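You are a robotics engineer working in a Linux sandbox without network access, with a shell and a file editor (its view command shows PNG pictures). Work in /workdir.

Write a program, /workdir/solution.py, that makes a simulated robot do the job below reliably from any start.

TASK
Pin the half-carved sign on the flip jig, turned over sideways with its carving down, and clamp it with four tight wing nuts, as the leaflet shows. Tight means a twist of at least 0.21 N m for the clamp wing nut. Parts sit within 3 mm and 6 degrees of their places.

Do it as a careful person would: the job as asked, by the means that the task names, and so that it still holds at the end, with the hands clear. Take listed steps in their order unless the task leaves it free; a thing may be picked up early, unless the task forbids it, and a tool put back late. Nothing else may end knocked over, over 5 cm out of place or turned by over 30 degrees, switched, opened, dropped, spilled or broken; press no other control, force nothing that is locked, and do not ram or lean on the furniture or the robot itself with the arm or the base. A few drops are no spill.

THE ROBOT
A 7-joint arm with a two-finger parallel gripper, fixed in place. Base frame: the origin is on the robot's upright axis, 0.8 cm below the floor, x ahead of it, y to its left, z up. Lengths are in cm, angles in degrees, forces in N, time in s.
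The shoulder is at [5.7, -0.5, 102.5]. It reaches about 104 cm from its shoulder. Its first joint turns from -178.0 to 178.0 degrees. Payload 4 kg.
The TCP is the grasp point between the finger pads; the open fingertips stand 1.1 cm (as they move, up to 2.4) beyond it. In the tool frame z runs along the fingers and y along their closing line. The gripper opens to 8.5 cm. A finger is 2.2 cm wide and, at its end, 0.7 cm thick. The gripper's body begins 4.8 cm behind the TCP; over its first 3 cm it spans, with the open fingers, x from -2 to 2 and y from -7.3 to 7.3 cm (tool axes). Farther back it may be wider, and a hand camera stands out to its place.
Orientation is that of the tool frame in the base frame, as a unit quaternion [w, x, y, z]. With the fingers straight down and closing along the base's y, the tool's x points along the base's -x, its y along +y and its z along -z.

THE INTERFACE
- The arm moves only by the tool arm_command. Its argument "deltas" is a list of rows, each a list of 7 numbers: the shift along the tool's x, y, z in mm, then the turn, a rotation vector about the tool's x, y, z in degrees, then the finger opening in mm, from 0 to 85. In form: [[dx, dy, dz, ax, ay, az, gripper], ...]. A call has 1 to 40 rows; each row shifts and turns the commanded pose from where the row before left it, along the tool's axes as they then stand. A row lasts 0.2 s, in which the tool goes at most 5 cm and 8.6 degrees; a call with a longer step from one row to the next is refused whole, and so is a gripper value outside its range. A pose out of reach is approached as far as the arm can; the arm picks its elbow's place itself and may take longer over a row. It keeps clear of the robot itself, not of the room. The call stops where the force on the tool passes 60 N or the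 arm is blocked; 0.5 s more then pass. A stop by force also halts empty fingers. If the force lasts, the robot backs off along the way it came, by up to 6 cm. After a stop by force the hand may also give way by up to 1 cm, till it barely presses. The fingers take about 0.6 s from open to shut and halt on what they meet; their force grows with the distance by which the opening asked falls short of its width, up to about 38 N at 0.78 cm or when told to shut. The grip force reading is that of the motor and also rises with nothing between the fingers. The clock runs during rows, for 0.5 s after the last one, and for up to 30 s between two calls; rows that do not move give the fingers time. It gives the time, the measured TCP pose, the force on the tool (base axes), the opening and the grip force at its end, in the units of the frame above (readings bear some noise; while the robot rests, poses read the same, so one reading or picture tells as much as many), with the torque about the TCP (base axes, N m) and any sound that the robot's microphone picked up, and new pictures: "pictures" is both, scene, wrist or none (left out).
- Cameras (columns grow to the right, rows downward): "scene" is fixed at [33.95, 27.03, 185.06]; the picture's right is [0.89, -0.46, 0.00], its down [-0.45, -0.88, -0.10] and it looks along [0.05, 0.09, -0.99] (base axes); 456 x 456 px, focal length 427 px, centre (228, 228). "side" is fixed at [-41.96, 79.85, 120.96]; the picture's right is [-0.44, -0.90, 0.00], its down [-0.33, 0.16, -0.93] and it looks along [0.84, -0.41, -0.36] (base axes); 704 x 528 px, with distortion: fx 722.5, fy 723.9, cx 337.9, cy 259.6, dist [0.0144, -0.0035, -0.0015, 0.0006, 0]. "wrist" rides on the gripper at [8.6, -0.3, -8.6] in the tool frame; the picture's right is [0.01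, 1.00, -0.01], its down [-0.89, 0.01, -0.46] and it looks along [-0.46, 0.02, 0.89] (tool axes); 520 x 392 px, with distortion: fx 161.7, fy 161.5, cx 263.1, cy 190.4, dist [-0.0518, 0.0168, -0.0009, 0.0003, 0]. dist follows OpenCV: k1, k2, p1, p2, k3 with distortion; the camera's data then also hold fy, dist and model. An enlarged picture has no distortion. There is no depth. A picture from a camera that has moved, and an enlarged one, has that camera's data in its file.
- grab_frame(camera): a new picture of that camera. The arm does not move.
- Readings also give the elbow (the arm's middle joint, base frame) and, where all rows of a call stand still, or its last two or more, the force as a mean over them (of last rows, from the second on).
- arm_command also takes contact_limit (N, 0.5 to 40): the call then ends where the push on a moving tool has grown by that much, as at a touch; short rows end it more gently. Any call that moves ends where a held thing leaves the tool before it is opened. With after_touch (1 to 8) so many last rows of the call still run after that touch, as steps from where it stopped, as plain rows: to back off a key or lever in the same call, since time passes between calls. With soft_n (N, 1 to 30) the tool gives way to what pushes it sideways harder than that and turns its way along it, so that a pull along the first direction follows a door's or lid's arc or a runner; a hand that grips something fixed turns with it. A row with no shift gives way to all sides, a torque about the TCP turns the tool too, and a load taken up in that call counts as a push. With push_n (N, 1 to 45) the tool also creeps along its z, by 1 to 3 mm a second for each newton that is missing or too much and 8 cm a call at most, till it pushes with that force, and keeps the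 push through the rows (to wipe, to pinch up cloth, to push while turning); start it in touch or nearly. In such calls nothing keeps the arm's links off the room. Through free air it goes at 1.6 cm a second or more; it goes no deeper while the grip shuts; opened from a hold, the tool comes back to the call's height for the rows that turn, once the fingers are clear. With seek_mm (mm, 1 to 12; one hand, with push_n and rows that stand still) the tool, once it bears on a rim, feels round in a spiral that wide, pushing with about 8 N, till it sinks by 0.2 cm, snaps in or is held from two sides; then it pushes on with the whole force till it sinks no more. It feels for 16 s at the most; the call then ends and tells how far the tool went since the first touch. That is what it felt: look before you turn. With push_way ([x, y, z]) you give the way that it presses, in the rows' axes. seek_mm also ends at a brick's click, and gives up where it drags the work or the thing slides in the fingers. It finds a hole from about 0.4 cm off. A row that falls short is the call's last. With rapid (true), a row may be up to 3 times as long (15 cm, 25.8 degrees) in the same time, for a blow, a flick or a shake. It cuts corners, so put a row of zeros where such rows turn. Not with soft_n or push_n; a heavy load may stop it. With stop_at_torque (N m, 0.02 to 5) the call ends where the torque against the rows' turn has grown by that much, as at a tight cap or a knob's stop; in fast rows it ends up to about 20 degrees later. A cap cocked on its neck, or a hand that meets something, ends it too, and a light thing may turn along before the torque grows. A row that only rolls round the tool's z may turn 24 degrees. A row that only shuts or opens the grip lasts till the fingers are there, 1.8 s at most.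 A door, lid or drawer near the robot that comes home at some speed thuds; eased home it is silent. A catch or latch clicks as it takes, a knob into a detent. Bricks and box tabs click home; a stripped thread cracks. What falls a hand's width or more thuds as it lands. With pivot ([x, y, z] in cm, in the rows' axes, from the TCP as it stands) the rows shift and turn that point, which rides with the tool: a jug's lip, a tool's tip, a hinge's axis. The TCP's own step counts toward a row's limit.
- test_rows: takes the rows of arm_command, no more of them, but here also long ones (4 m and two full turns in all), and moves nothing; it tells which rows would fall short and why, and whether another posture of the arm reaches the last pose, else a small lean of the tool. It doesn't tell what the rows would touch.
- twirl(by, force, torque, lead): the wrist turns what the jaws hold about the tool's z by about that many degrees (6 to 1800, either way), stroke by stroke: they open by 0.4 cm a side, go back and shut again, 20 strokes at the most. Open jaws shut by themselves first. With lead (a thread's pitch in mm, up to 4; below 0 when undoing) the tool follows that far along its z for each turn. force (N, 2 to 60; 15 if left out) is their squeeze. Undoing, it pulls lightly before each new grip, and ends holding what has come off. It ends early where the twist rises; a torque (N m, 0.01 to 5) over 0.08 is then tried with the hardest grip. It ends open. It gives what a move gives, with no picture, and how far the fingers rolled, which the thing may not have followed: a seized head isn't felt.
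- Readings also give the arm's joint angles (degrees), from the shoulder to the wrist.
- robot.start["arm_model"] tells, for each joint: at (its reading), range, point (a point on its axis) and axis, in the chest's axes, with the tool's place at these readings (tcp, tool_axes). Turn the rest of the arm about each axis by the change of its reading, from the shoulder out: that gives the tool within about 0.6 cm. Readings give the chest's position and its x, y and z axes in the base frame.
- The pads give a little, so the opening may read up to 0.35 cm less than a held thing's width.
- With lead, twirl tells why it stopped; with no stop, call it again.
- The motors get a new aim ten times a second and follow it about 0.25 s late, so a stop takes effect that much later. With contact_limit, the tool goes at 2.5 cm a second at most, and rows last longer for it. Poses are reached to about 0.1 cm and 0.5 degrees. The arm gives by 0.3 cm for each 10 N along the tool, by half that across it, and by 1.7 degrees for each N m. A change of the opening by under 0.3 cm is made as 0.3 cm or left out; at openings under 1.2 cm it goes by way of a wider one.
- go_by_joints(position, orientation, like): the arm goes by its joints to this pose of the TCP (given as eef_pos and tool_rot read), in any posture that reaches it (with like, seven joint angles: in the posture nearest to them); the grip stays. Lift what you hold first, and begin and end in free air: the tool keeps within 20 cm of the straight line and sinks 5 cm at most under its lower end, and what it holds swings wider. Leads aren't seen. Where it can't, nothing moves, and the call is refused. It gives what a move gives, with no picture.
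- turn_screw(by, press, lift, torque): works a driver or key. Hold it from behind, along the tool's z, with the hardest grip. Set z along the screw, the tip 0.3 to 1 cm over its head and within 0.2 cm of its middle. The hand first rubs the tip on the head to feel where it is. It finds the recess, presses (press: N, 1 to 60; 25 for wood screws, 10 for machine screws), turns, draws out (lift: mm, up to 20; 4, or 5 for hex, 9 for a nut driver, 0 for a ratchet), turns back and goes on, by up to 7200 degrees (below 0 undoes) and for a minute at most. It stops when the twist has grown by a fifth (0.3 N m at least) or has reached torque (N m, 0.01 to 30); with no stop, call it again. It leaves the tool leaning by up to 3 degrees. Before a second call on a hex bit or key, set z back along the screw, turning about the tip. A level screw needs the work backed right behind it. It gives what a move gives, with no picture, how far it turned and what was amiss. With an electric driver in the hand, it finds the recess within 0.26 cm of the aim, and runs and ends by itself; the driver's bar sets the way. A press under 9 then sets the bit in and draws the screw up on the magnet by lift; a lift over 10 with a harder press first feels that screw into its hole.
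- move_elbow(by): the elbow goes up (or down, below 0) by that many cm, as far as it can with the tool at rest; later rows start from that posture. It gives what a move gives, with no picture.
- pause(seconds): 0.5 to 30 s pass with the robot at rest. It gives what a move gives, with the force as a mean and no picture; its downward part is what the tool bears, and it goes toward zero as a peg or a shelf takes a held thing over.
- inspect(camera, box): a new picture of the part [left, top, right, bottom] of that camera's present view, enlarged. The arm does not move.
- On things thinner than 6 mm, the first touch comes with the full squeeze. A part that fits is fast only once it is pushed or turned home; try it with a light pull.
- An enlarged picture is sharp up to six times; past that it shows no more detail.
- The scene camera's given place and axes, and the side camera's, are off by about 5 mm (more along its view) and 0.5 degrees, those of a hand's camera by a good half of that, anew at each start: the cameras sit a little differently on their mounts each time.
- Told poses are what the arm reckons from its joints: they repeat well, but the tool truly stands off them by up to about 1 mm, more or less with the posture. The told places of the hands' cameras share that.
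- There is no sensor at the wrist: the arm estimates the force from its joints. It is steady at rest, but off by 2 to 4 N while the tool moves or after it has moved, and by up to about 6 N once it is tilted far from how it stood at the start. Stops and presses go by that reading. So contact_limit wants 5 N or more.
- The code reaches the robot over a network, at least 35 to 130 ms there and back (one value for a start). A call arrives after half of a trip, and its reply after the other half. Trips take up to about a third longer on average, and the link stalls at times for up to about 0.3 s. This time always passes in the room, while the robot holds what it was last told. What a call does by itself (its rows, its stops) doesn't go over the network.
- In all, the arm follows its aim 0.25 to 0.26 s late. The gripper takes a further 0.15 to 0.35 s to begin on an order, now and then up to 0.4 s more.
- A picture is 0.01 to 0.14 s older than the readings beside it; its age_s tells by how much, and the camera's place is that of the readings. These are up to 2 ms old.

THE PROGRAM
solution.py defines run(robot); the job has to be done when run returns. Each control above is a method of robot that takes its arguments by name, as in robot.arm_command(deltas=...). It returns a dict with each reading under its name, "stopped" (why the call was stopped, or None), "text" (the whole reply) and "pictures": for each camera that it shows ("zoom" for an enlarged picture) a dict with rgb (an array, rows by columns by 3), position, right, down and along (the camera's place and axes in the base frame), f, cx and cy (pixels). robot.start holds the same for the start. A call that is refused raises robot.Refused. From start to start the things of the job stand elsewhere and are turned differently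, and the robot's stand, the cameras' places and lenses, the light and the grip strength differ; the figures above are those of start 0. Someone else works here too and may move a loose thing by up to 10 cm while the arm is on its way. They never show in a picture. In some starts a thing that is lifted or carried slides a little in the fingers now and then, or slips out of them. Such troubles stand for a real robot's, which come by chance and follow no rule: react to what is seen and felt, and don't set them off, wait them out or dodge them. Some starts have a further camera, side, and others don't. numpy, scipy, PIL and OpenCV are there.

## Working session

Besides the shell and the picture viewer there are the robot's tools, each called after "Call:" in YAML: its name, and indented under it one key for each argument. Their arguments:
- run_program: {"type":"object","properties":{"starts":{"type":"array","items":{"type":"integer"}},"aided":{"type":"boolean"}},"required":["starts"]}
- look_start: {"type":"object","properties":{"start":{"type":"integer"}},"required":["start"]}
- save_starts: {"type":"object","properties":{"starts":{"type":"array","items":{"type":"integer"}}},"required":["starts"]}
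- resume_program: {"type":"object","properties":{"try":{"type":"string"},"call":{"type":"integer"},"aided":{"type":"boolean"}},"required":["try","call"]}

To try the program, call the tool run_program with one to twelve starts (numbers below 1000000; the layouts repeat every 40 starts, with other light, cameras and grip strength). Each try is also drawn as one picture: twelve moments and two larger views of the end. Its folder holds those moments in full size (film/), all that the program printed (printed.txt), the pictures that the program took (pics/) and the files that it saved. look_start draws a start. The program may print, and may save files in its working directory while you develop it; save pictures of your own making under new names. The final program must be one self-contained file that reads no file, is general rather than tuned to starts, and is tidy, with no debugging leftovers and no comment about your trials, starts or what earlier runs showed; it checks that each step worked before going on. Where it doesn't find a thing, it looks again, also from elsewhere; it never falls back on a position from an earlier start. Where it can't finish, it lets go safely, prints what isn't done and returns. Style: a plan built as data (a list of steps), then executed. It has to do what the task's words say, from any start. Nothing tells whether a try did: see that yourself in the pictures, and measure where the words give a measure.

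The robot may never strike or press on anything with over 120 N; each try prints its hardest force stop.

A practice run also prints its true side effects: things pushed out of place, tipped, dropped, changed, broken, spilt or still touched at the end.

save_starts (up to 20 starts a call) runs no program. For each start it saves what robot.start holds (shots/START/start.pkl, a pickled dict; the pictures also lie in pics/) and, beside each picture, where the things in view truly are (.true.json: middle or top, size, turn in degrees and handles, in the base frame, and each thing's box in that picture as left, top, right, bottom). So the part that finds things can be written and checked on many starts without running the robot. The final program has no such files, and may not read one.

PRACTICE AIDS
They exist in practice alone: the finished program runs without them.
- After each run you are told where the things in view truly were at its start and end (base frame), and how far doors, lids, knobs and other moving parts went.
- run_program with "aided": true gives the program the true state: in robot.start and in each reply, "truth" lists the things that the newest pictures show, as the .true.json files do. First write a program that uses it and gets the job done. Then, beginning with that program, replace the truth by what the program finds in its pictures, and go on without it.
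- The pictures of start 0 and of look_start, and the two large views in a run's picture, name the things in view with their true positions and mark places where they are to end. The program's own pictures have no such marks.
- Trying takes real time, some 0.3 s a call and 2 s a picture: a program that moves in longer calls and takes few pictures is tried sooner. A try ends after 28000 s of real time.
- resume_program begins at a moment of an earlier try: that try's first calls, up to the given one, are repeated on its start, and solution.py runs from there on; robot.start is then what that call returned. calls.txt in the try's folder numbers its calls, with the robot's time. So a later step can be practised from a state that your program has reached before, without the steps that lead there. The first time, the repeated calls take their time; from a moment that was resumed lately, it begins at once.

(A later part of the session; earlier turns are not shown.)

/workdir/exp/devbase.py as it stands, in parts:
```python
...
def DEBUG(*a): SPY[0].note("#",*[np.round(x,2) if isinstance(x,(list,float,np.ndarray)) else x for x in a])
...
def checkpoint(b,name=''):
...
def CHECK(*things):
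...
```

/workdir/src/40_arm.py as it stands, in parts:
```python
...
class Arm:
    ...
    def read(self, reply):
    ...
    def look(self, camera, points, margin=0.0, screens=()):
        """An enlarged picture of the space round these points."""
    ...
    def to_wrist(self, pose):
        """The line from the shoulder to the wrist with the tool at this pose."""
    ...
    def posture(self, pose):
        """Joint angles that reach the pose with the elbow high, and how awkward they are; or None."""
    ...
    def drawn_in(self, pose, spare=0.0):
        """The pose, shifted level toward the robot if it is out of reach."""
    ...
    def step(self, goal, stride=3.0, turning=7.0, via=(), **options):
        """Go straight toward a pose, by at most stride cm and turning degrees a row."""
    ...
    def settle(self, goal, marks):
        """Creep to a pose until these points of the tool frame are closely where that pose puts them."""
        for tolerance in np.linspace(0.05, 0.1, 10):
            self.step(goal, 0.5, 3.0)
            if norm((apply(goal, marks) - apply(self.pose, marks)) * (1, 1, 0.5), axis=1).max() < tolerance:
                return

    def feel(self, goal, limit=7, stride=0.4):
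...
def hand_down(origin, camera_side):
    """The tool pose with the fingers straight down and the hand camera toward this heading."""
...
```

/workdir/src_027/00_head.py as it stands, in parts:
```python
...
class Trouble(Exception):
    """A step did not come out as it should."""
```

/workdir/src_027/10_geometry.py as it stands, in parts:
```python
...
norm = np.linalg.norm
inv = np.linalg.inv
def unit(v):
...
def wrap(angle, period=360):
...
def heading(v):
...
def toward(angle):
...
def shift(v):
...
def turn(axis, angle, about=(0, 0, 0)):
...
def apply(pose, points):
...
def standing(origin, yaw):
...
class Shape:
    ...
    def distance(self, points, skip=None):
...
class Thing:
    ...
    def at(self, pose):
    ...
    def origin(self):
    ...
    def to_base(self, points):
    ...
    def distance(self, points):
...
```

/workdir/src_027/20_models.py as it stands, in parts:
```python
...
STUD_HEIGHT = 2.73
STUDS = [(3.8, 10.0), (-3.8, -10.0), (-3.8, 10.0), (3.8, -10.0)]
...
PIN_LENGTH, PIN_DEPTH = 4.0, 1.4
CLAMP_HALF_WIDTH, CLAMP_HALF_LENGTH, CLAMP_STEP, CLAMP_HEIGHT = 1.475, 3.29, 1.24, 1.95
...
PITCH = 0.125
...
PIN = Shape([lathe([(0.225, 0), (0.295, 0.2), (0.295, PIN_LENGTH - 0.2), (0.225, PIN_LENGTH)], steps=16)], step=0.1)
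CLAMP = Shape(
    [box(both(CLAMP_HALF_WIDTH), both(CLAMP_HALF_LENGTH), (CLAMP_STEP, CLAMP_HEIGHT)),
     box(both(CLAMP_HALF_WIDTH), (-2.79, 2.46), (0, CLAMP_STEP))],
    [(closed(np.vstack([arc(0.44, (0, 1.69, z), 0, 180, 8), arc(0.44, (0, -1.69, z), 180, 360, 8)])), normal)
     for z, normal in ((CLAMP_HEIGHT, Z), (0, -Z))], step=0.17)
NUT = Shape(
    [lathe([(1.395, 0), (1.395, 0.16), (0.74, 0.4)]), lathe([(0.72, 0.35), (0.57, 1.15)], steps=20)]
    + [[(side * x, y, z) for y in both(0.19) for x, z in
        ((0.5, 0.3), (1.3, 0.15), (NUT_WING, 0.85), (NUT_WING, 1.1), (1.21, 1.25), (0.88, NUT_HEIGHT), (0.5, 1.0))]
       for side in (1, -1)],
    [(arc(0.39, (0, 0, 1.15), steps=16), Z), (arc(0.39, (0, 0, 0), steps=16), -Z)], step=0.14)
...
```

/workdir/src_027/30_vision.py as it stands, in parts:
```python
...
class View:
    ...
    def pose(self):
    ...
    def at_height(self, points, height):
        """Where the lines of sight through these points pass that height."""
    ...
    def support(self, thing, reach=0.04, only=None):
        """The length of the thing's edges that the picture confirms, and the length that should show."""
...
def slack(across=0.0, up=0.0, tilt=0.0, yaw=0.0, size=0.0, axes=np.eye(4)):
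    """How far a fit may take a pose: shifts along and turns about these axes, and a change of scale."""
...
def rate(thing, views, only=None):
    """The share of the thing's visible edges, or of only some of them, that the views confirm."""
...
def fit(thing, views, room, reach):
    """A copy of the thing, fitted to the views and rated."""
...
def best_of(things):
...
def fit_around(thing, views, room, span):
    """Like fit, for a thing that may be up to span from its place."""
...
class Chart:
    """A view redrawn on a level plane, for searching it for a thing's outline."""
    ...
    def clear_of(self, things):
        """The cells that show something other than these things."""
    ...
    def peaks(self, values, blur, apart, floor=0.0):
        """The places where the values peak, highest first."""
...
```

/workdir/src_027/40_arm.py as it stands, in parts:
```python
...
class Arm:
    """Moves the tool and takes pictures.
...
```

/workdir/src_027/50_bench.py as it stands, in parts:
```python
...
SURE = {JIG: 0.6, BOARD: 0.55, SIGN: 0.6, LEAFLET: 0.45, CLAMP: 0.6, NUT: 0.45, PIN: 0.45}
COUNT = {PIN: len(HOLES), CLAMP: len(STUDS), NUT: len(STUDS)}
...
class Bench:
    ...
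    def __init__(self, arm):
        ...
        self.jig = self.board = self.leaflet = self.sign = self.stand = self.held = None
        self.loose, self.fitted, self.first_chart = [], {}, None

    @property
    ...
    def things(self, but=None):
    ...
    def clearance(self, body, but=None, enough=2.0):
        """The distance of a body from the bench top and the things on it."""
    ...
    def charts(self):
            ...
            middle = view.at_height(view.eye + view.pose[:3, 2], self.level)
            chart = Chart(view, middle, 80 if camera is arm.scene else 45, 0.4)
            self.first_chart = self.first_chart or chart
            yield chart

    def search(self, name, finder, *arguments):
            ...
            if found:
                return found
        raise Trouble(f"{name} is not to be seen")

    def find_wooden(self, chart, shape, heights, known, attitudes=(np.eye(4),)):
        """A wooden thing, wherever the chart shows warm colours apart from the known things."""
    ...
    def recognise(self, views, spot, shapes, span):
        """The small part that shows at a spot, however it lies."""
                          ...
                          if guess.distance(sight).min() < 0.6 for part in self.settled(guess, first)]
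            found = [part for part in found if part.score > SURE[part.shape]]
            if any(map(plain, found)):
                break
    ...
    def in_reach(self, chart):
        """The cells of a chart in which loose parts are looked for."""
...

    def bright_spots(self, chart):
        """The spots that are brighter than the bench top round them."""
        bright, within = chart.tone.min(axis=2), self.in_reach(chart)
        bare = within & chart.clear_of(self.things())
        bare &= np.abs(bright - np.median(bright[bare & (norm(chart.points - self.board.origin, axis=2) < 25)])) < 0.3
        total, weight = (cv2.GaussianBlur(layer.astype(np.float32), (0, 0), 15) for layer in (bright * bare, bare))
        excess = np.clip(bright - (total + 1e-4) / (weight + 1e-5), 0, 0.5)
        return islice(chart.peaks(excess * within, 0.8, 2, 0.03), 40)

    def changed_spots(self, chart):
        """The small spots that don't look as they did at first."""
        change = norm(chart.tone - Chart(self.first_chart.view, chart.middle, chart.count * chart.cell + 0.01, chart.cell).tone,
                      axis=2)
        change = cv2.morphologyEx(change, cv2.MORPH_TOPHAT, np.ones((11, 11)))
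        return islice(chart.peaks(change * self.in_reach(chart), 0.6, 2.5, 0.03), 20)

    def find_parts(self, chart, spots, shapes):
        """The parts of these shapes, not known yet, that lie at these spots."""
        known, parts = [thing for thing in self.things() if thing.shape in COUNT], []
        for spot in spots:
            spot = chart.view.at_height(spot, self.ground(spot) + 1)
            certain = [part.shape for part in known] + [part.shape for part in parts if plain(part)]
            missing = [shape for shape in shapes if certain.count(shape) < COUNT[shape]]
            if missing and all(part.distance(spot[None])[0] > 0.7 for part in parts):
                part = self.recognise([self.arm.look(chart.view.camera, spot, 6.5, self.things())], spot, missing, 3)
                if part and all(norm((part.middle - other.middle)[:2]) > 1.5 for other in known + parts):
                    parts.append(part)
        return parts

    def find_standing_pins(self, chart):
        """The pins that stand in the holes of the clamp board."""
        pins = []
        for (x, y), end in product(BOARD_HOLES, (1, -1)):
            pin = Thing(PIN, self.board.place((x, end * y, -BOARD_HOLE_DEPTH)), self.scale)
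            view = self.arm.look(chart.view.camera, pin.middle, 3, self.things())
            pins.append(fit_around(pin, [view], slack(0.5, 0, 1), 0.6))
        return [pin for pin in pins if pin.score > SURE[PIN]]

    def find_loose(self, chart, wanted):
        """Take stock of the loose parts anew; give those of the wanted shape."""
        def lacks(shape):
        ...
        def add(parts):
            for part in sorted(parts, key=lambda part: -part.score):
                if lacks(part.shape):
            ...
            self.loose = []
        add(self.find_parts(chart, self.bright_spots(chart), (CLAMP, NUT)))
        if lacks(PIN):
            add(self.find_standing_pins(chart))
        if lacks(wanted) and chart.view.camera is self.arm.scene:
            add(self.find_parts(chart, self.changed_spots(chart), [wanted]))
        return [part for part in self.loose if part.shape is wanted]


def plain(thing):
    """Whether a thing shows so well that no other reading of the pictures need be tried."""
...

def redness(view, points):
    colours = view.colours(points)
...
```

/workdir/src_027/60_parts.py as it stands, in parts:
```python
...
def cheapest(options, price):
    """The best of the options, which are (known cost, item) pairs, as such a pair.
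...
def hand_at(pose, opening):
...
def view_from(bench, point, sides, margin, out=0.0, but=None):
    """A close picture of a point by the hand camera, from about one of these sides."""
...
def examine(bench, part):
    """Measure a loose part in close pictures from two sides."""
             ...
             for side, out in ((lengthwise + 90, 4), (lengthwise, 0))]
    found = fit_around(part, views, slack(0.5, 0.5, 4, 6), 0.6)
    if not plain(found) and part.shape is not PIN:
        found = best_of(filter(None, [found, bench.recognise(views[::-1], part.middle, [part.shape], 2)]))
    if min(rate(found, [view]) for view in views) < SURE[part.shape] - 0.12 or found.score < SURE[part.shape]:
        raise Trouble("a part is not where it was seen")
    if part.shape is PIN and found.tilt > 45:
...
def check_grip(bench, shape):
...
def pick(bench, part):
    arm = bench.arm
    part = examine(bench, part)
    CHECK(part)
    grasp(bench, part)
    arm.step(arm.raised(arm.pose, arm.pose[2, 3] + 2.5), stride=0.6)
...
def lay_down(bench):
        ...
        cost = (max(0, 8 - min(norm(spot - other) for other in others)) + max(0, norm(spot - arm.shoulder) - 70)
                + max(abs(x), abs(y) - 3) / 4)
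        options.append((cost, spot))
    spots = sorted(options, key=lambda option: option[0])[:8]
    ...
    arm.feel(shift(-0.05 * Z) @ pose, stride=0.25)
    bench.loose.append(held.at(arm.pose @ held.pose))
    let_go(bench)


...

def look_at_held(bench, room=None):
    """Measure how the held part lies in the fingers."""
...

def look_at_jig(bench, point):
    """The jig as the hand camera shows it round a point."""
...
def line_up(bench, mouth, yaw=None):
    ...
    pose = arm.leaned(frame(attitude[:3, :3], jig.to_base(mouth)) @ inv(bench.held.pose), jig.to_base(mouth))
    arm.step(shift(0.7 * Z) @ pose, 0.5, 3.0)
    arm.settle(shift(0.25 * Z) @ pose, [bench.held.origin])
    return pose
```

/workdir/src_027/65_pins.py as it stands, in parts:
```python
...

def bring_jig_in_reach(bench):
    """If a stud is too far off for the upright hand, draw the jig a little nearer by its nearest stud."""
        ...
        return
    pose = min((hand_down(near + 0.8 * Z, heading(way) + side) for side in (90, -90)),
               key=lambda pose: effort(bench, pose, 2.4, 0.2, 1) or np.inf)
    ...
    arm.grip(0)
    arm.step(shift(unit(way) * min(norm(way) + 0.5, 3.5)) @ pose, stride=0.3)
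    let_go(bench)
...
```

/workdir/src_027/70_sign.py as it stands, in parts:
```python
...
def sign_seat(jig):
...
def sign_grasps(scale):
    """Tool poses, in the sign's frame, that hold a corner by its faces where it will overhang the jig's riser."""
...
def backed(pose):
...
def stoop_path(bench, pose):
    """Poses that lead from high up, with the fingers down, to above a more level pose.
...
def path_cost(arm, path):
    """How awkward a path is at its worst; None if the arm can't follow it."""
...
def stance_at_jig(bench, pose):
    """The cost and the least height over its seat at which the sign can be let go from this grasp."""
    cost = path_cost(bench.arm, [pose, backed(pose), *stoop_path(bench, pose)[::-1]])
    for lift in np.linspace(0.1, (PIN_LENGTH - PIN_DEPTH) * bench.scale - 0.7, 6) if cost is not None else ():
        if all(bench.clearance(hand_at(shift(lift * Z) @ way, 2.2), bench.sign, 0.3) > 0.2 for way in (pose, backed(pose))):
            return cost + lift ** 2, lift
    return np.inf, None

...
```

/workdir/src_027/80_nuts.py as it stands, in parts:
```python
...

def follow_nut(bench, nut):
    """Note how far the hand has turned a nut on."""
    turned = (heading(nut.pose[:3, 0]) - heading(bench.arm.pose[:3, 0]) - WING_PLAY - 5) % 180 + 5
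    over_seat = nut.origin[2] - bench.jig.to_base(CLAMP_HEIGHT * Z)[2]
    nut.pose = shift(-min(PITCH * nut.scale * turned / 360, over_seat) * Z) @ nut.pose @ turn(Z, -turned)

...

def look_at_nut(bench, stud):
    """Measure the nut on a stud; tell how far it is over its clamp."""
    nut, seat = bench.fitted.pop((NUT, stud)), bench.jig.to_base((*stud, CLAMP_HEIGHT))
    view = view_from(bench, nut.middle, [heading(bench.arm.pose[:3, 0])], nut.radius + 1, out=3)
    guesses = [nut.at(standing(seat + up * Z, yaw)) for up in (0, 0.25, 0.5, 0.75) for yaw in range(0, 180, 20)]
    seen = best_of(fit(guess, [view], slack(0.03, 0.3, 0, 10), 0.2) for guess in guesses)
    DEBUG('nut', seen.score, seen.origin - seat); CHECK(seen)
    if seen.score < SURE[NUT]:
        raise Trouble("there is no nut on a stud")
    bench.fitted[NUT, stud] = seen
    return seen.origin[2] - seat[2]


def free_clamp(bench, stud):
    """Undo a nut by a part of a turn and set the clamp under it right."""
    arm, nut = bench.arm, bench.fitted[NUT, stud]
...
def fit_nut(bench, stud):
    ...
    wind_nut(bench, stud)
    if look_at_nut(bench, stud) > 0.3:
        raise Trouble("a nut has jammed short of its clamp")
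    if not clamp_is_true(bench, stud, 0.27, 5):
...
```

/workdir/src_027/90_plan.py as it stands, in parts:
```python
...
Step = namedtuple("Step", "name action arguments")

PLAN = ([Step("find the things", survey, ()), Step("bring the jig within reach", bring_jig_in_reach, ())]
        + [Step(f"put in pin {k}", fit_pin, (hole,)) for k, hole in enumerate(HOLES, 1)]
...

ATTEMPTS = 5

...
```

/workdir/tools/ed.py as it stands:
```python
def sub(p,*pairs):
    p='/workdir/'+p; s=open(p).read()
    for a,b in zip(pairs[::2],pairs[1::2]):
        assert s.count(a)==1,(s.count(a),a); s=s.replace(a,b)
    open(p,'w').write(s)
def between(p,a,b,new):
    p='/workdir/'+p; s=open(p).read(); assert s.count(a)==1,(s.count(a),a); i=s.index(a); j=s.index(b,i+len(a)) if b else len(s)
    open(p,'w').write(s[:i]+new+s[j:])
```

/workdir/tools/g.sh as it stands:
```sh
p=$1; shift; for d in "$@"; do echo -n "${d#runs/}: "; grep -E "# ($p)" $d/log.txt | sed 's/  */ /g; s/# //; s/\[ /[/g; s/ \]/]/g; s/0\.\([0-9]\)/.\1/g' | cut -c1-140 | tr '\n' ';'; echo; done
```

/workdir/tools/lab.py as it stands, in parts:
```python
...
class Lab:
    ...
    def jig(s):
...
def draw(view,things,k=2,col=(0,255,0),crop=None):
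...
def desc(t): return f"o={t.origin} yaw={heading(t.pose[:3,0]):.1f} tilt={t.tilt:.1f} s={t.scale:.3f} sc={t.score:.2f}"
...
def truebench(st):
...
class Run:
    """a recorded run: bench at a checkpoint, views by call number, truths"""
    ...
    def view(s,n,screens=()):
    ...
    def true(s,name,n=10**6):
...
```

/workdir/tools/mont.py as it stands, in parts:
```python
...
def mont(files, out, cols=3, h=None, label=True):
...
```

```bash
cd /workdir && cat > /tmp/a.py <<'E'
exec(open('/workdir/tools/lab.py').read())
for st in range(20):
    b=truebench(st)
    out=[]
    for M in (np.array([-5.5,17]),np.array([-50,-50])):
        Arm.MAST=M
        out.append(sorted([(round(float(c+ (s:=stance_at_jig(b,sign_seat(b.jig)@g))[0]),1),k,s[1] and round(float(s[1]),1)) for k,(c,g) in enumerate(sign_grasps(b.scale))])[:1])
    print(st,b.jig.origin.round(),round(heading(b.jig.pose[:3,0])),out)
b=truebench(15); a=b.arm
for k,(c,g) in enumerate(sign_grasps(b.scale)):
    p=sign_seat(b.jig)@g
    if k%6 in(0,4,5): 
        po=a.posture(p); print(k,a.to_wrist(p).round(),po and po[0].round(),path_cost(a,[p,backed(p),*stoop_path(b,p)[::-1]]),[round(b.clearance(hand_at(shift(l*Z)@p,2.2),b.sign,1),1) for l in (0.1,1.9)])
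E
python3 /tmp/a.py | sed 's/np.float64//g'
```

```text
0 [42. 48. 81.] -49 [[(1.5, 18, 0.5)], [(1.5, 18, 0.5)]]
1 [38. 38. 80.] -49 [[(1.2, 36, 0.1)], [(1.2, 36, 0.1)]]
2 [43. 47. 80.] -50 [[(1.0, 36, 0.5)], [(1.0, 36, 0.5)]]
3 [52. 42. 80.] -44 [[(0.8, 18, 0.5)], [(0.8, 18, 0.5)]]
4 [41. 38. 81.] -54 [[(1.5, 18, 0.1)], [(1.5, 18, 0.1)]]
5 [36. 40. 79.] -50 [[(5.0, 18, 1.7)], [(5.0, 18, 1.7)]]
6 [39. 47. 79.] -43 [[(2.2, 39, 0.8)], [(2.2, 39, 0.8)]]
7 [50. 28. 79.] -46 [[(1.7, 20, 0.8)], [(1.7, 20, 0.8)]]
8 [32. 46. 81.] 130 [[(2.0, 3, 0.5)], [(2.0, 3, 0.5)]]
9 [26. 54. 79.] -35 [[(2.4, 39, 0.8)], [(2.4, 39, 0.8)]]
10 [38. 42. 79.] -39 [[(0.9, 36, 0.5)], [(0.9, 36, 0.5)]]
11 [32. 38. 80.] 133 [[(4.5, 31, 0.9)], [(4.5, 31, 0.9)]]
12 [44. 34. 79.] -37 [[(2.4, 20, 0.5)], [(2.4, 18, 0.5)]]
13 [36. 36. 79.] -44 [[(1.6, 36, 0.8)], [(1.6, 36, 0.8)]]
14 [51. 40. 81.] -136 [[(2.7, 45, 0.1)], [(2.7, 45, 0.1)]]
15 [45. 45. 80.] 143 [[(inf, 0, None)], [(inf, 0, None)]]
16 [39. 31. 79.] 109 [[(2.7, 5, 0.5)], [(2.7, 5, 0.5)]]
17 [39. 33. 79.] -56 [[(1.8, 38, 0.8)], [(1.8, 38, 0.8)]]
18 [38. 41. 80.] -43 [[(1.4, 36, 0.8)], [(1.4, 36, 0.8)]]
19 [29. 46. 79.] 137 [[(2.4, 0, 0.5)], [(2.4, 0, 0.5)]]
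0 [ 46.   3. -22.] [  4.  78.   0.  94. -86.  91.  81.] 0.38953460430698356 [(-0.7), (-0.0)]
4 [ 34.   4. -22.] [   6.   78.    0.  114. -108.   94.  101.] 0.6345092476771158 [(-0.7), (0.1)]
5 [ 61.  11. -22.] [ 10.  87.   0.  53. -68. 108.  54.] 1.551293200524973 [(-0.7), (-0.0)]
6 [ 46.   3. -22.] [  4.  78.   0.  94. -86.  91. -99.] None [(-0.7), (-0.0)]
10 [ 34.   4. -22.] [   6.   78.    0.  114. -108.   94.  -79.] None [(-0.7), (0.1)]
11 [ 61.  11. -22.] [  10.   87.    0.   53.  -68.  108. -126.] None [(-0.7), (-0.0)]
12 [ 80.  49. -22.] None None [(-0.1), (0.7)]
16 [ 77.  60. -22.] None None [(-0.7), (0.1)]
17 [ 78.  33. -22.] None None [(-0.5), (-0.0)]
18 [ 80.  49. -22.] None None [(-0.1), (0.7)]
22 [ 77.  60. -22.] None None [(-0.7), (0.1)]
23 [ 78.  33. -22.] None None [(-0.5), (-0.3)]
24 [ -3.  40. -22.] [ 94.  77.   0. 105.  94.  90.  88.] None [(-0.1), (0.7)]
28 [  1.  29. -22.] [ 88.  81.  -0. 123. 118. 101.  69.] None [(-0.7), (0.1)]
29 [ -0.  57. -22.] [ 90.  82.   0.  69.  70. 100. 117.] None [(-2.1), (-0.9)]
30 [ -3.  40. -22.] [ 94.  77.   0. 105.  94.  90. -92.] 1.1744872539751947 [(-1.4), (0.2)]
34 [  1.  29. -22.] [  88.   81.   -0.  123.  118.  101. -111.] 1.4038381899496668 [(-0.7), (0.1)]
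35 [ -0.  57. -22.] [ 90.  82.   0.  69.  70. 100. -63.] 0.8103189558532443 [(-2.1), (-0.9)]
36 [ 32.  86. -22.] None None [(-0.1), (0.7)]
40 [ 43.  86. -22.] None None [(-0.7), (0.1)]
41 [ 17.  79. -22.] None None [(-0.8), (-0.8)]
42 [ 32.  86. -22.] None None [(-0.1), (0.7)]
46 [ 43.  86. -22.] None None [(-0.7), (0.1)]
47 [ 17.  79. -22.] None None [(-0.1), (0.7)]
```

View /workdir/shots/15/pics/000_scene.png

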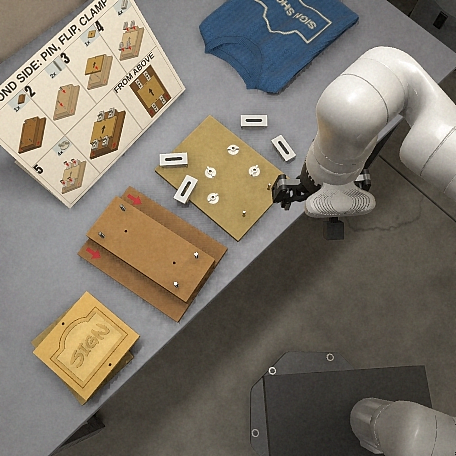

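```bash
cd /workdir && cat > /tmp/e.py <<'E'
import sys; sys.path.append('/workdir/tools')
from ed import *
sub('src/70_sign.py','''    for lift in np.linspace(0.1, (PIN_LENGTH - PIN_DEPTH) * bench.scale - 0.7, 6) if cost is not None else ():
        if all(bench.clearance(hand_at(shift(lift * Z) @ way, 2.2), bench.sign, 0.3) > 0.2 for way in (pose, backed(pose))):
            return cost + lift ** 2, lift
''','''    for lift in np.linspace(0.1, (PIN_LENGTH - PIN_DEPTH) * bench.scale - 0.45, 7) if cost is not None else ():
        if all(bench.clearance(hand_at(shift(lift * Z) @ way, 2.2), bench.sign, 0.3) > 0.17 for way in (pose, backed(pose))):
            return cost + lift ** 2 + 10 * max(0, lift - 1.6), lift
''')
E
python3 /tmp/e.py; cat > /tmp/a.py <<'E'
exec(open('/workdir/tools/lab.py').read())
B={st:truebench(st) for st in [*range(20),*range(40,60)]}
print([(round(B[s].scale,2),round(B[s+40].scale,2)) for s in range(20)])
for s in range(20):
    b=B[s]; J=b.jig.pose if b.jig.pose[0,0]>0 else b.jig.pose@turn(Z,180)
    f=lambda t:(np.round(apply(inv(J),t.origin)[:2]).tolist(),round(wrap(heading(t.pose[:3,0])-heading(J[:3,0]),180)))
    best=min((round(float(c+ (s_:=stance_at_jig(b,sign_seat(b.jig)@g))[0]),1),k,s_[1] and round(float(s_[1]),1)) for k,(c,g) in enumerate(sign_grasps(b.scale)))
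    print(s,b.board and f(b.board),f(b.stand),best)
E
python3 /tmp/a.py | sed 's/np.float64//g'
```

```text
[(1.04, 1.04), (1.05, 1.05), (1.02, 1.02), (1.02, 1.02), (1.08, 1.08), (1.06, 1.06), (0.97, 0.97), (0.94, 0.94), (1.03, 1.03), (1.02, 1.02), (1.02, 1.02), (1.05, 1.05), (1.03, 1.03), (1.01, 1.01), (1.06, 1.06), (0.99, 0.99), (0.98, 0.98), (0.95, 0.95), (0.97, 0.97), (1.04, 1.04)]
0 ([28.0, -0.0], -6) ([-30.0, 7.0], -1) (1.3, 18, 0.1)
1 ([28.0, 4.0], -2) ([-27.0, 2.0], 9) (1.2, 36, 0.1)
2 None ([-22.0, -7.0], 15) (1.0, 36, 0.4)
3 ([27.0, -5.0], -13) ([-23.0, 11.0], -20) (0.8, 18, 0.5)
4 ([26.0, 2.0], -2) ([-31.0, 3.0], 2) (1.5, 18, 0.1)
5 ([25.0, -1.0], -7) ([-29.0, -5.0], 7) (4.7, 18, 1.6)
6 ([29.0, 1.0], 8) ([-24.0, 1.0], -6) (2.1, 39, 0.8)
7 ([31.0, -5.0], -14) ([-23.0, 17.0], -23) (1.7, 20, 0.7)
8 ([30.0, 3.0], 12) ([-24.0, -1.0], 6) (2.0, 3, 0.5)
9 None ([-25.0, -1.0], 19) (2.3, 39, 0.8)
10 None ([-30.0, -7.0], -17) (0.9, 36, 0.5)
11 ([25.0, 3.0], 4) ([-24.0, 0.0], 3) (4.4, 0, 1.5)
12 ([24.0, -8.0], -6) ([-26.0, 10.0], 0) (2.4, 20, 0.5)
13 ([23.0, 4.0], -4) ([-25.0, 11.0], 17) (1.5, 36, 0.8)
14 ([-9.0, -26.0], 82) ([-7.0, 26.0], 78) (2.7, 45, 0.1)
15 ([24.0, -3.0], -8) ([-24.0, -2.0], -16) (10.4, 0, 2.1)
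16 ([25.0, 13.0], 16) ([-25.0, -12.0], 20) (2.7, 5, 0.4)
17 None ([-28.0, -1.0], 5) (1.7, 38, 0.7)
18 ([25.0, 3.0], 1) ([-33.0, 4.0], -1) (1.3, 36, 0.8)
19 ([25.0, 4.0], 10) ([-24.0, -10.0], 8) (2.3, 0, 0.5)
```

```bash
cd /workdir && bash tools/g.sh "TROUBLE|CHECK clamp" runs/027_start50; n=$(grep -m1 "TROUBLE" runs/027_start50/log.txt | sed 's/^\[\([0-9]*\).*/\1/'); L=$(awk -v n=$n '$1<=n && $4=="inspect"{print $1}' runs/027_start50/calls.txt | tail -3 | tr '\n' ',' | sed 's/,$//'); echo $L; python3 tools/show.py 3 330 027_start50:$L
```

```text
027_start50: [232] CHECK clamp sc=.91 tilt=.2/0 ERR [-.04 .06 .02] 180;[263] CHECK clamp sc=.87 tilt=.5/0 ERR [-0. .09 -.07] 179;[292] CHECK clamp sc=.87 tilt=.1/0 ERR [-0. .1 .08] 180;[329] TROUBLE the pictures don't show which toe of a clamp is the long one;[361] TROUBLE the pictures don't show which toe of a clamp is the long one;[392] TROUBLE the pictures don't show which toe of a clamp is the long one;[424] TROUBLE the pictures don't show which toe of a clamp is the long one;[456] TROUBLE the pictures don't show which toe of a clamp is the long one;
325,327,329
```

View /workdir/view/m.png

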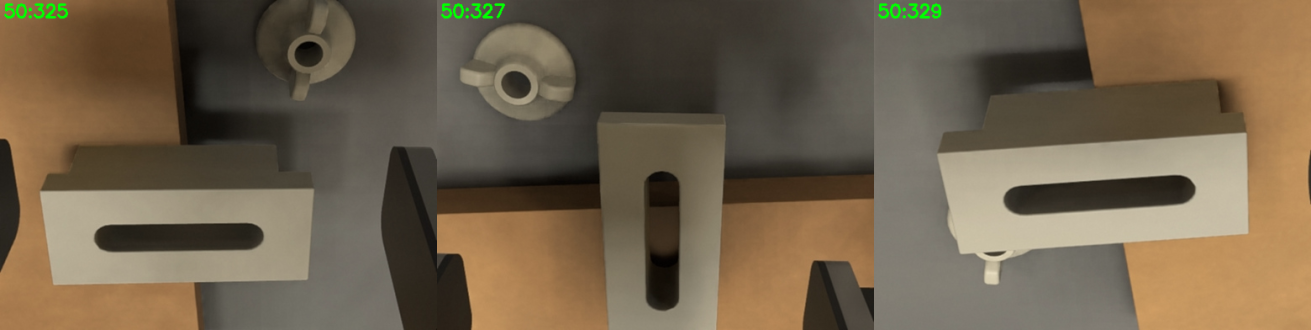

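```bash
cd /workdir && cat > /tmp/a.py <<'E'
exec(open('/workdir/tools/lab.py').read())
r=Run('027_start50',329); b=r.b
part=[p for p in b.loose if p.shape is CLAMP][0]
views=[r.view(n,b.things(part)) for n in (325,327,329)]
f=fit_around(part,views[:2],slack(.5,.5,4,6),.6); print(desc(f))
points, tangents = CLAMP.points, CLAMP.tangents
steps = (points[:, 2] < CLAMP_STEP - 0.02) & (np.abs(tangents[:, 1]) < 0.5)
ims=[]
for V in (views[:2],views):
    ways = [fit(f.at(f.pose @ turn(Z, yaw)), V, slack(0.1, 0.1, 1, 1), 0.08) for yaw in (0, 180)]
    print([(round(rate(w,V,steps),2),[np.round(v.support(w,only=steps),1).tolist() for v in V]) for w in ways])
for w in ways: ims+=[draw(views[0],[w]),draw(views[2],[w])]
mont(ims,'view/m.png',2,380)
E
python3 /tmp/a.py
```

```text
o=[70.114 26.704 73.4  ] yaw=-129.6 tilt=3.8 s=1.025 sc=0.21
[(np.float64(0.01), [[0.1, 7.1], [0.0, 0.0]]), (np.float64(0.0), [[0.0, 7.1], [0.0, 0.0]])]
[(np.float64(0.02), [[0.1, 7.1], [0.0, 0.0], [0.2, 7.1]]), (np.float64(0.04), [[0.0, 7.1], [0.0, 0.0], [0.8, 7.1]])]
```

View /workdir/view/m.png

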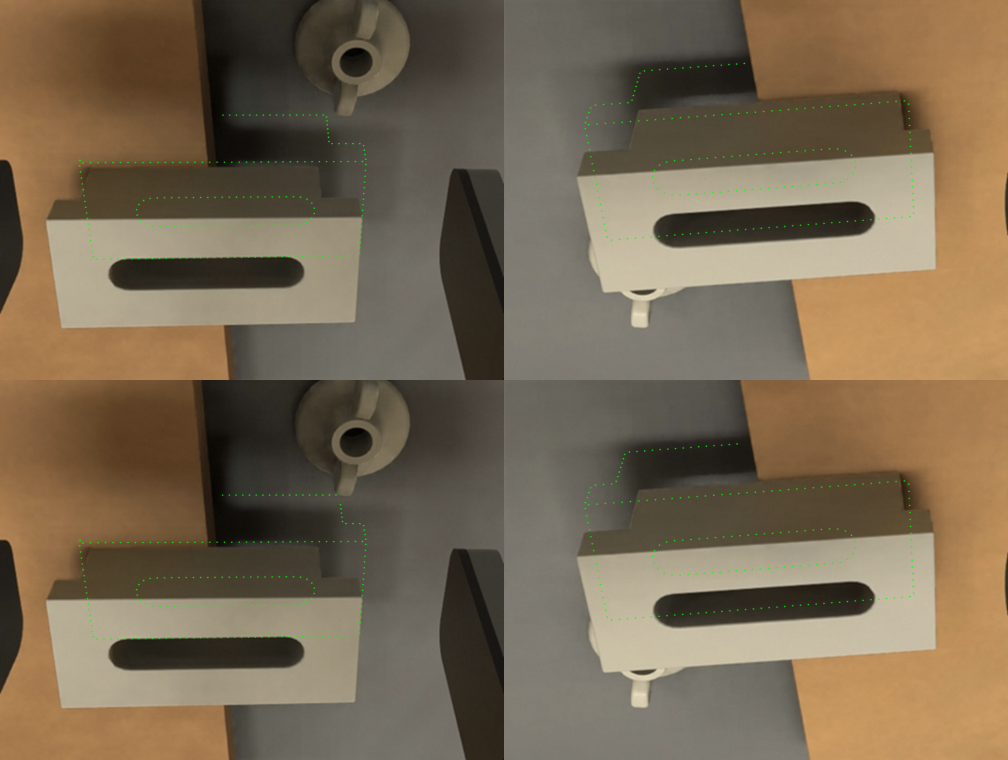

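```bash
cd /workdir && cat > /tmp/a.py <<'E'
exec(open('/workdir/tools/lab.py').read())
r=Run('027_start50',329); b=r.b
part=[p for p in b.loose if p.shape is CLAMP][0]; print(desc(part), r.true('toe clamp',329)[:4])
views=[r.view(n,b.things(part)) for n in (325,327,329)]
f=b.recognise(views[1::-1], part.middle, [CLAMP], 2); print(desc(f),f.middle,[rate(f,[v]) for v in views])
points, tangents = CLAMP.points, CLAMP.tangents
steps = (points[:, 2] < CLAMP_STEP - 0.02) & (np.abs(tangents[:, 1]) < 0.5)
ims=[]
for V in (views[:2],views):
    ways = [fit(f.at(f.pose @ turn(Z, yaw)), V, slack(0.1, 0.1, 1, 1), 0.08) for yaw in (0, 180)]
    print([(round(rate(w,V,steps),2),[np.round(v.support(w,only=steps),1).tolist() for v in V]) for w in ways])
for w in ways[:1]: ims+=[draw(v,[w]) for v in views]
mont(ims,'view/m.png',3,300)
E
python3 /tmp/a.py | cut -c1-600
```

```text
o=[70.539 26.232 73.526] yaw=-130.6 tilt=2.3 s=1.025 sc=0.89 [{'name': 'toe clamp', 'centre': [41.5, 52.3, 80.3], 'size': [3.0, 6.7, 2.0], 'yaw': -38.0, 'tilt': 0, 'foot_top_z': [79.3, 81.3]}, {'name': 'toe clamp', 'centre': [69.6, 26.5, 76.3], 'size': [3.0, 6.7, 2.0], 'yaw': 50.0, 'tilt': 0, 'foot_top_z': [75.3, 77.3]}, {'name': 'toe clamp', 'centre': [47.6, 47.4, 80.3], 'size': [3.0, 6.7, 2.0], 'yaw': -39.0, 'tilt': 0, 'foot_top_z': [79.3, 81.3]}, {'name': 'toe clamp', 'centre': [28.8, 36.2, 80.3], 'size': [3.0, 6.7, 2.0], 'yaw': 141.0, 'tilt': 0, 'foot_top_z': [79.3, 81.3]}]
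o=[69.787 26.416 75.298] yaw=-129.8 tilt=0.6 s=1.025 sc=0.63 [69.792 26.425 76.297] [np.float64(0.5706151840383354), np.float64(0.7009538041596334), np.float64(0.5467050041621229)]
[(np.float64(0.0), [[0.0, 14.3], [0.0, 0.0]]), (np.float64(0.06), [[1.1, 14.3], [0.0, 0.0]])]
[(np.float64(0.01), [[0.0, 14.3], [0.0, 0.0], [0.2, 14.3]]), (np.float64(0.04), [[1.2, 14.3], [0.0, 0.0], [0.0, 14.3]])]
```

View /workdir/view/m.png

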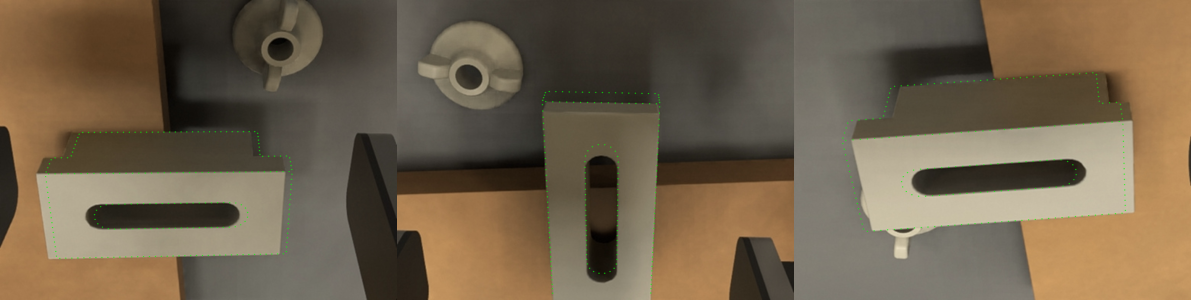

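```bash
cd /workdir && cat > /tmp/e.py <<'E'
import sys; sys.path.append('/workdir/tools')
from ed import *
between('src/50_bench.py','    def bright_spots(','    def find_standing_pins(','''    def bright_spots(self, chart):
        """The spots that are brighter than the bench top or the wood round them."""
        bright, within = chart.tone.min(axis=2), self.in_reach(chart)
        bare = within & chart.clear_of(self.things())
        bare &= np.abs(bright - np.median(bright[bare & (norm(chart.points - self.board.origin, axis=2) < 25)])) < 0.3
        total, weight = (cv2.GaussianBlur(layer.astype(np.float32), (0, 0), 15) for layer in (bright * bare, bare))
        ground = (total + 1e-4) / (weight + 1e-5)
        for wood in (self.board, self.jig, self.stand):
            face = cv2.erode((chart.shown & ~chart.clear_of([wood])).astype(np.uint8), np.ones((7, 7))) > 0
            if face.any():
                ground[face] = np.percentile(bright[face], 65) + 0.1
        return islice(chart.peaks(np.clip(bright - ground, 0, 0.5) * within, 0.8, 2, 0.03), 40)

    def odd_spots(self, chart):
        """The small spots that stand out from what is round them, above all those that didn't at first."""
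        tone, first = chart.tone, Chart(self.first_view, chart.middle, (chart.count + 0.5) * chart.cell, chart.cell)
        odd = norm(tone - cv2.medianBlur(np.uint8(45 * tone + 0.5), 15) / 45, axis=2)
        new = np.clip(norm(tone - first.tone, axis=2) / (odd + 0.03), 0.3, 1) ** 2
        return islice(chart.peaks(np.minimum(odd, 0.4) * new * self.in_reach(chart), 0.6, 2.5, 0.015), 30)

    def trust(self, part):
        """A part's score, lessened where a close look has found nothing before."""
        return part.score - 0.2 * sum(norm((part.middle - spot)[:2]) < 2.5 for spot in self.empty_spots)

    def find_parts(self, chart, spots, shapes):
        """The parts of these shapes, not known yet, that lie at these spots."""
        known, parts = [thing for thing in self.things() if thing.shape in COUNT], []
        for spot in spots:
            spot = chart.view.at_height(spot, self.ground(spot) + (0.3 if PIN in shapes else 1))
            certain = [part.shape for part in known] + [part.shape for part in parts if plain(part)]
            missing = [shape for shape in shapes if certain.count(shape) < COUNT[shape]]
            if missing and all(part.distance(spot[None])[0] > 0.7 for part in parts):
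                part = self.recognise([self.arm.look(chart.view.camera, spot, 6.5, self.things())], spot, missing, 3)
                if (part and self.trust(part) > SURE[part.shape]
                        and all(norm((part.middle - other.middle)[:2]) > 1.5 for other in known + parts)):
                    parts.append(part)
        return parts

''')
sub('src/50_bench.py',
'''        self.loose, self.fitted, self.first_chart = [], {}, None
''','''        self.loose, self.fitted, self.empty_spots, self.used_spots = [], {}, [], []
        self.first_view = arm.look(arm.scene, arm.pose[:3, 3], 500)
''',
'''            chart = Chart(view, middle, 80 if camera is arm.scene else 45, 0.4)
            self.first_chart = self.first_chart or chart
            yield chart
''','''            yield Chart(view, middle, 80 if camera is arm.scene else 45, 0.4)
''',
'''                return found
        raise Trouble(f"{name} is not to be seen")
''','''                return found
        self.empty_spots = []
        raise Trouble(f"{name} is not to be seen")
''',
'''            for part in sorted(parts, key=lambda part: -part.score):''','''            for part in sorted(parts, key=self.trust, reverse=True):''',
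'''        add(self.find_parts(chart, self.bright_spots(chart), (CLAMP, NUT)))
        if lacks(PIN):
            add(self.find_standing_pins(chart))
        if lacks(wanted) and chart.view.camera is self.arm.scene:
            add(self.find_parts(chart, self.changed_spots(chart), [wanted]))
''','''        add(self.find_parts(chart, self.bright_spots(chart), (CLAMP, NUT)))
        if lacks(PIN):
            add(self.find_standing_pins(chart))
        if lacks(wanted):
            add(self.find_parts(chart, self.odd_spots(chart), [wanted]))
        DEBUG('found'); CHECK(*self.loose); checkpoint(self, 'found')
''',
'''        return [pin for pin in pins if pin.score > SURE[PIN]]''','''        return [pin for pin in pins if self.trust(pin) > SURE[PIN]]''',
'''            found = [part for part in found if part.score > SURE[part.shape]]
''','''            found = [part for part in found if part.score > SURE[part.shape] and has_ends(part, views)]
''',
'''def redness(''','''def has_ends(part, views):
    """Whether what was taken for a pin ends where it should, unlike the long edge of something else."""
    return part.shape is not PIN or all(
        rate(part.at(part.pose @ shift(way * (PIN_LENGTH + 0.3) * part.scale * Z)), views) < part.score / 2 for way in (1, -1))


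def redness(''')
sub('src/60_parts.py',
'''    found = fit_around(part, views, slack(0.5, 0.5, 4, 6), 0.6)
    if not plain(found) and part.shape is not PIN:
        found = best_of(filter(None, [found, bench.recognise(views[::-1], part.middle, [part.shape], 2)]))
    if min(rate(found, [view]) for view in views) < SURE[part.shape] - 0.12 or found.score < SURE[part.shape]:
''','''    room = slack(0.5, 0.5, 4, 6)
    found = fit_around(part, views, room, 0.6)
    if not plain(found) and (part.shape is not PIN or part.tilt > 45):
        others = [bench.recognise(order, part.middle, [part.shape], 2) for order in (views, views[::-1])]
        found = best_of([found] + [fit_around(other, views, room, 0.6) for other in others if other])
    DEBUG('examined', [rate(found, [view]) for view in views]); CHECK(found); checkpoint(bench, 'examined')
    if min(rate(found, [view]) for view in views) < SURE[part.shape] - 0.12 or found.score < SURE[part.shape]:
        bench.empty_spots.append(part.middle)
''',
'''    part = examine(bench, part)
    CHECK(part)
''','''    part = examine(bench, part)
''',
'''                + max(abs(x), abs(y) - 3) / 4)
''','''                + max(abs(x), abs(y) - 3) / 4 + sum(max(0, 5 - norm(spot - used)) for used in bench.used_spots[-3:]))
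''',
'''    bench.loose.append(held.at(arm.pose @ held.pose))
''','''    bench.loose.append(held.at(arm.pose @ held.pose))
    bench.used_spots.append(bench.loose[-1].middle)
''')
between('src/60_parts.py','def look_at_held(','def look_at_jig(','''def look_at_held(bench):
    """Measure how the held part lies in the fingers. Too little shows of a pin to tell more than a small shift."""
    arm, held = bench.arm, bench.held
    check_grip(bench, held.shape)
    part = held.at(arm.pose @ held.pose)
    view, room = arm.look(arm.wrist, part.corners, 0.6), slack(0.03, 0.03, 0.5, 1)
    found = fit(part, [view], room, 0.15)
    if held.shape is PIN and found.score < SURE[PIN]:
        return
    if held.shape is not PIN:
        sunk = best_of(fit(part.at(shift(-down * Z) @ part.pose), [view], room, 0.15) for down in (0.15, 0.3, 0.45, 0.6))
        found = sunk if sunk.score > found.score + 0.08 else found
    if found.score < SURE[held.shape]:
        free = slack((0.4, 0.05), 0.4, (2, 10), 3, axes=arm.pose)
        slid = [arm.pose @ shift((x, 0, z)) @ turn(Y, angle, held.middle) @ held.pose
                for x, z, angle in product((0, -0.4, 0.4), (0, -0.3, 0.4), (0, -15, 15))]
        found = best_of([found] + [fit(held.at(pose), [view], free, 0.25) for pose in slid])
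        if found.score < SURE[held.shape] - 0.15:
            raise Trouble("the part doesn't lie in the fingers as it should")
    DEBUG('held', found.score, (found.origin - part.origin) @ arm.pose[:3, :3], found.tilt)
    bench.held = found.at(inv(arm.pose) @ found.pose)


''')
sub('src/60_parts.py','''    arm.step(shift(0.7 * Z) @ pose, 0.5, 3.0)
''','''    arm.step(shift(0.9 * Z) @ pose, 0.5, 3.0)
''')
sub('src/40_arm.py','''        for tolerance in np.linspace(0.05, 0.1, 10):
            self.step(goal, 0.5, 3.0)
            if norm((apply(goal, marks) - apply(self.pose, marks)) * (1, 1, 0.5), axis=1).max() < tolerance:
                return
''','''        free = self.force
        for tolerance in np.linspace(0.05, 0.1, 10):
            self.step(goal, 0.5, 3.0)
            off = norm((apply(goal, marks) - apply(self.pose, marks)) * (1, 1, 0.5), axis=1).max()
            if off < tolerance or norm(self.force - free) > 8:
                return
''','''are closely where that pose puts them."""''','''are closely in place, or something is in the way."""''')
between('src/65_pins.py','def bring_jig_in_reach(','    pose = min((hand_down(near','''def make_room(bench):
    """Slide the jig a little by its nearest stud, if another is out of reach or the sign can't be brought to it."""
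    arm, jig = bench.arm, bench.jig
    near, *_, far = sorted(jig.to_base([(*stud, STUD_HEIGHT) for stud in STUDS]), key=lambda top: norm(top - arm.shoulder))
    bench.search("a clamp", bench.find_loose, CLAMP)

    def price(way):
        trial, over_stud = copy(bench), hand_down(far + way + 3 * Z, 0)
        trial.jig = jig.at(shift(way) @ jig.pose)
        if way.any() and bench.clearance(jig.at(shift(way + Z) @ jig.pose), jig) < 0.5:
            return None
        cramped = all(stance_at_jig(trial, sign_seat(trial.jig) @ grasp)[1] is None for _, grasp in sign_grasps(bench.scale))
        return 10 * norm(arm.drawn_in(over_stud) - over_stud) + 100 * cramped, way

    _, way = cheapest([(0, 0 * Z)] + [(5 + length, length * toward(angle))
                                      for length in (1.4, 2.1, 2.8, 3.5) for angle in range(0, 360, 20)], price)
    if not way.any():
        return
    DEBUG('slide jig', way)
''')
sub('src/65_pins.py','arm.step(shift(unit(way) * min(norm(way) + 0.5, 3.5)) @ pose, stride=0.3)','arm.step(shift(way) @ pose, stride=0.3)')
sub('src/90_plan.py','Step("bring the jig within reach", bring_jig_in_reach, ())','Step("make room to work", make_room, ())','ATTEMPTS = 5','ATTEMPTS = 7')
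between('src/80_nuts.py','def look_at_nut(','def free_clamp(','''def look_at_nut(bench, stud):
    """Measure the nut on a stud from two sides."""
    nut, seat = bench.fitted[NUT, stud], bench.jig.to_base((*stud, CLAMP_HEIGHT))
    side = heading(bench.arm.pose[:3, 0])
    views = [view_from(bench, nut.middle, sides, nut.radius + 1, 3, nut) for sides in ([side], [side - 90, side + 90])]
    guesses = [nut.at(standing(seat + up * Z, yaw)) for up in (0, 0.25, 0.5, 0.75) for yaw in range(0, 180, 20)]
    rough = best_of(fit(guess, views, slack(0.1, 0.3, 0, 10), 0.25) for guess in guesses)
    seen = bench.fitted[NUT, stud] = fit_around(rough, views, slack(0.3, 0.3, 0, 10), 0.4)
    DEBUG('nut', seen.score, seen.origin - seat); CHECK(seen)
    if seen.score < SURE[NUT] - 0.1:
        del bench.fitted[NUT, stud]
        raise Trouble("there is no nut on a stud")


''')
sub('src/80_nuts.py','''    if look_at_nut(bench, stud) > 0.3:
        raise''','''    if abs(over_clamp(bench, bench.fitted[NUT, stud])) > 0.25:
        look_at_nut(bench, stud)
    if over_clamp(bench, bench.fitted[NUT, stud]) > 0.3:
        raise''',
'''def follow_nut(''','''def over_clamp(bench, nut):
    return nut.origin[2] - bench.jig.to_base(CLAMP_HEIGHT * Z)[2]


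def follow_nut(''',
'''    over_seat = nut.origin[2] - bench.jig.to_base(CLAMP_HEIGHT * Z)[2]
    nut.pose = shift(-min(PITCH * nut.scale * turned / 360, over_seat) * Z)''','''    nut.pose = shift(-min(PITCH * nut.scale * turned / 360, over_clamp(bench, nut)) * Z)''')
E
python3 /tmp/e.py; bash tools/g.sh "tight|nut " runs/027_start{3,44,10,56,17,7,47} | cut -c1-420; bash tools/g.sh "TROUBLE|started|stuck" runs/027_start47
```

```text
027_start3: [509] tight 10 .0;[513] nut .64 [.02 .02 -.03];[591] tight 10 .0;[595] nut .68 [-0. .01 -.07];[693] tight 10 .0;[697] nut .58 [.07 0. -.02];[791] tight 10 .0;[795] nut .63 [.01 -.02 -.06];
027_start44: [444] tight 11 .0;[451] nut .67 [.04 .02 -.05];[566] tight 13 .0;[570] nut .7 [.01 .04 -.09];[647] tight 11 .0;[651] nut .64 [.02 .04 -.09];[760] tight 11 .0;[764] nut .67 [.01 -.01 -.11];
027_start10: [460] tight 9 .0;[464] nut .65 [.01 0. -.02];[564] tight 9 .0;[568] nut .68 [-.01 -.01 -.06];[668] tight 9 .0;[672] nut .65 [-.05 .01 -.1];[761] tight 9 .0;[765] nut .7 [-0. .02 -.09];
027_start56: [393] tight 11 .0;[397] nut .7 [-.04 0. -.13];[471] tight 10 .0;[475] nut .67 [-.08 .02 -.15];[547] tight 10 .0;[551] nut .71 [-.08 -.03 -.12];[664] tight 11 .0;[668] nut .65 [-.01 -0. -.09];
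027_start17: [500] tight 8 .0;[504] nut .59 [.02 -.02 -.03];[580] tight 8 .0;[584] nut .61 [.01 -0. -.06];[658] tight 8 .0;[662] nut .56 [.01 -0. -.08];[733] tight 8 .0;[737] nut .59 [0. -0. -.05];
027_start7: [436] tight 13 .0;[440] nut .63 [-.02 -.01 -.1];[556] tight 13 .0;[560] nut .6 [.08 .04 -.11];[669] tight 13 .0;[673] nut .66 [-.03 -.01 -.18];[801] tight 14 .0;[805] nut .58 [.05 .01 -.15];
027_start47: [494] tight 13 .0;[498] nut .67 [0. -.04 .15];[603] tight 13 .0;[607] nut .4 [-.02 -0. -.41];
027_start47: [327] TROUBLE a clamp doesn't go over its stud;[433] started [.11 .11 .08];[546] started [.03 -.14 -.03];[607] TROUBLE there is no nut on a stud;[729] started [.06 .05 .39];[753] started [.13 .1 .44];[777] started [.06 -.13 .42];[786] TROUBLE a nut doesn't take its thread;[892] started [.17 .03 .41];[916] started [.13 -.05 .41];[935] started [.14 -.11 .4];[944] TROUBLE a nut doesn't take its thread;[1055] started [.02 -.01 .43];[1076] started [.13 -.07 .41];[1093] started [.16 -.01 .43];[1102] TROUBLE a nut doesn't take its thread;[1216] started [.05 -.05 .43];[1235] started [.28 .02 .41];[1256] started [.19 -.11 .42];[1266] TROUBLE a nut doesn't take its thread;
```

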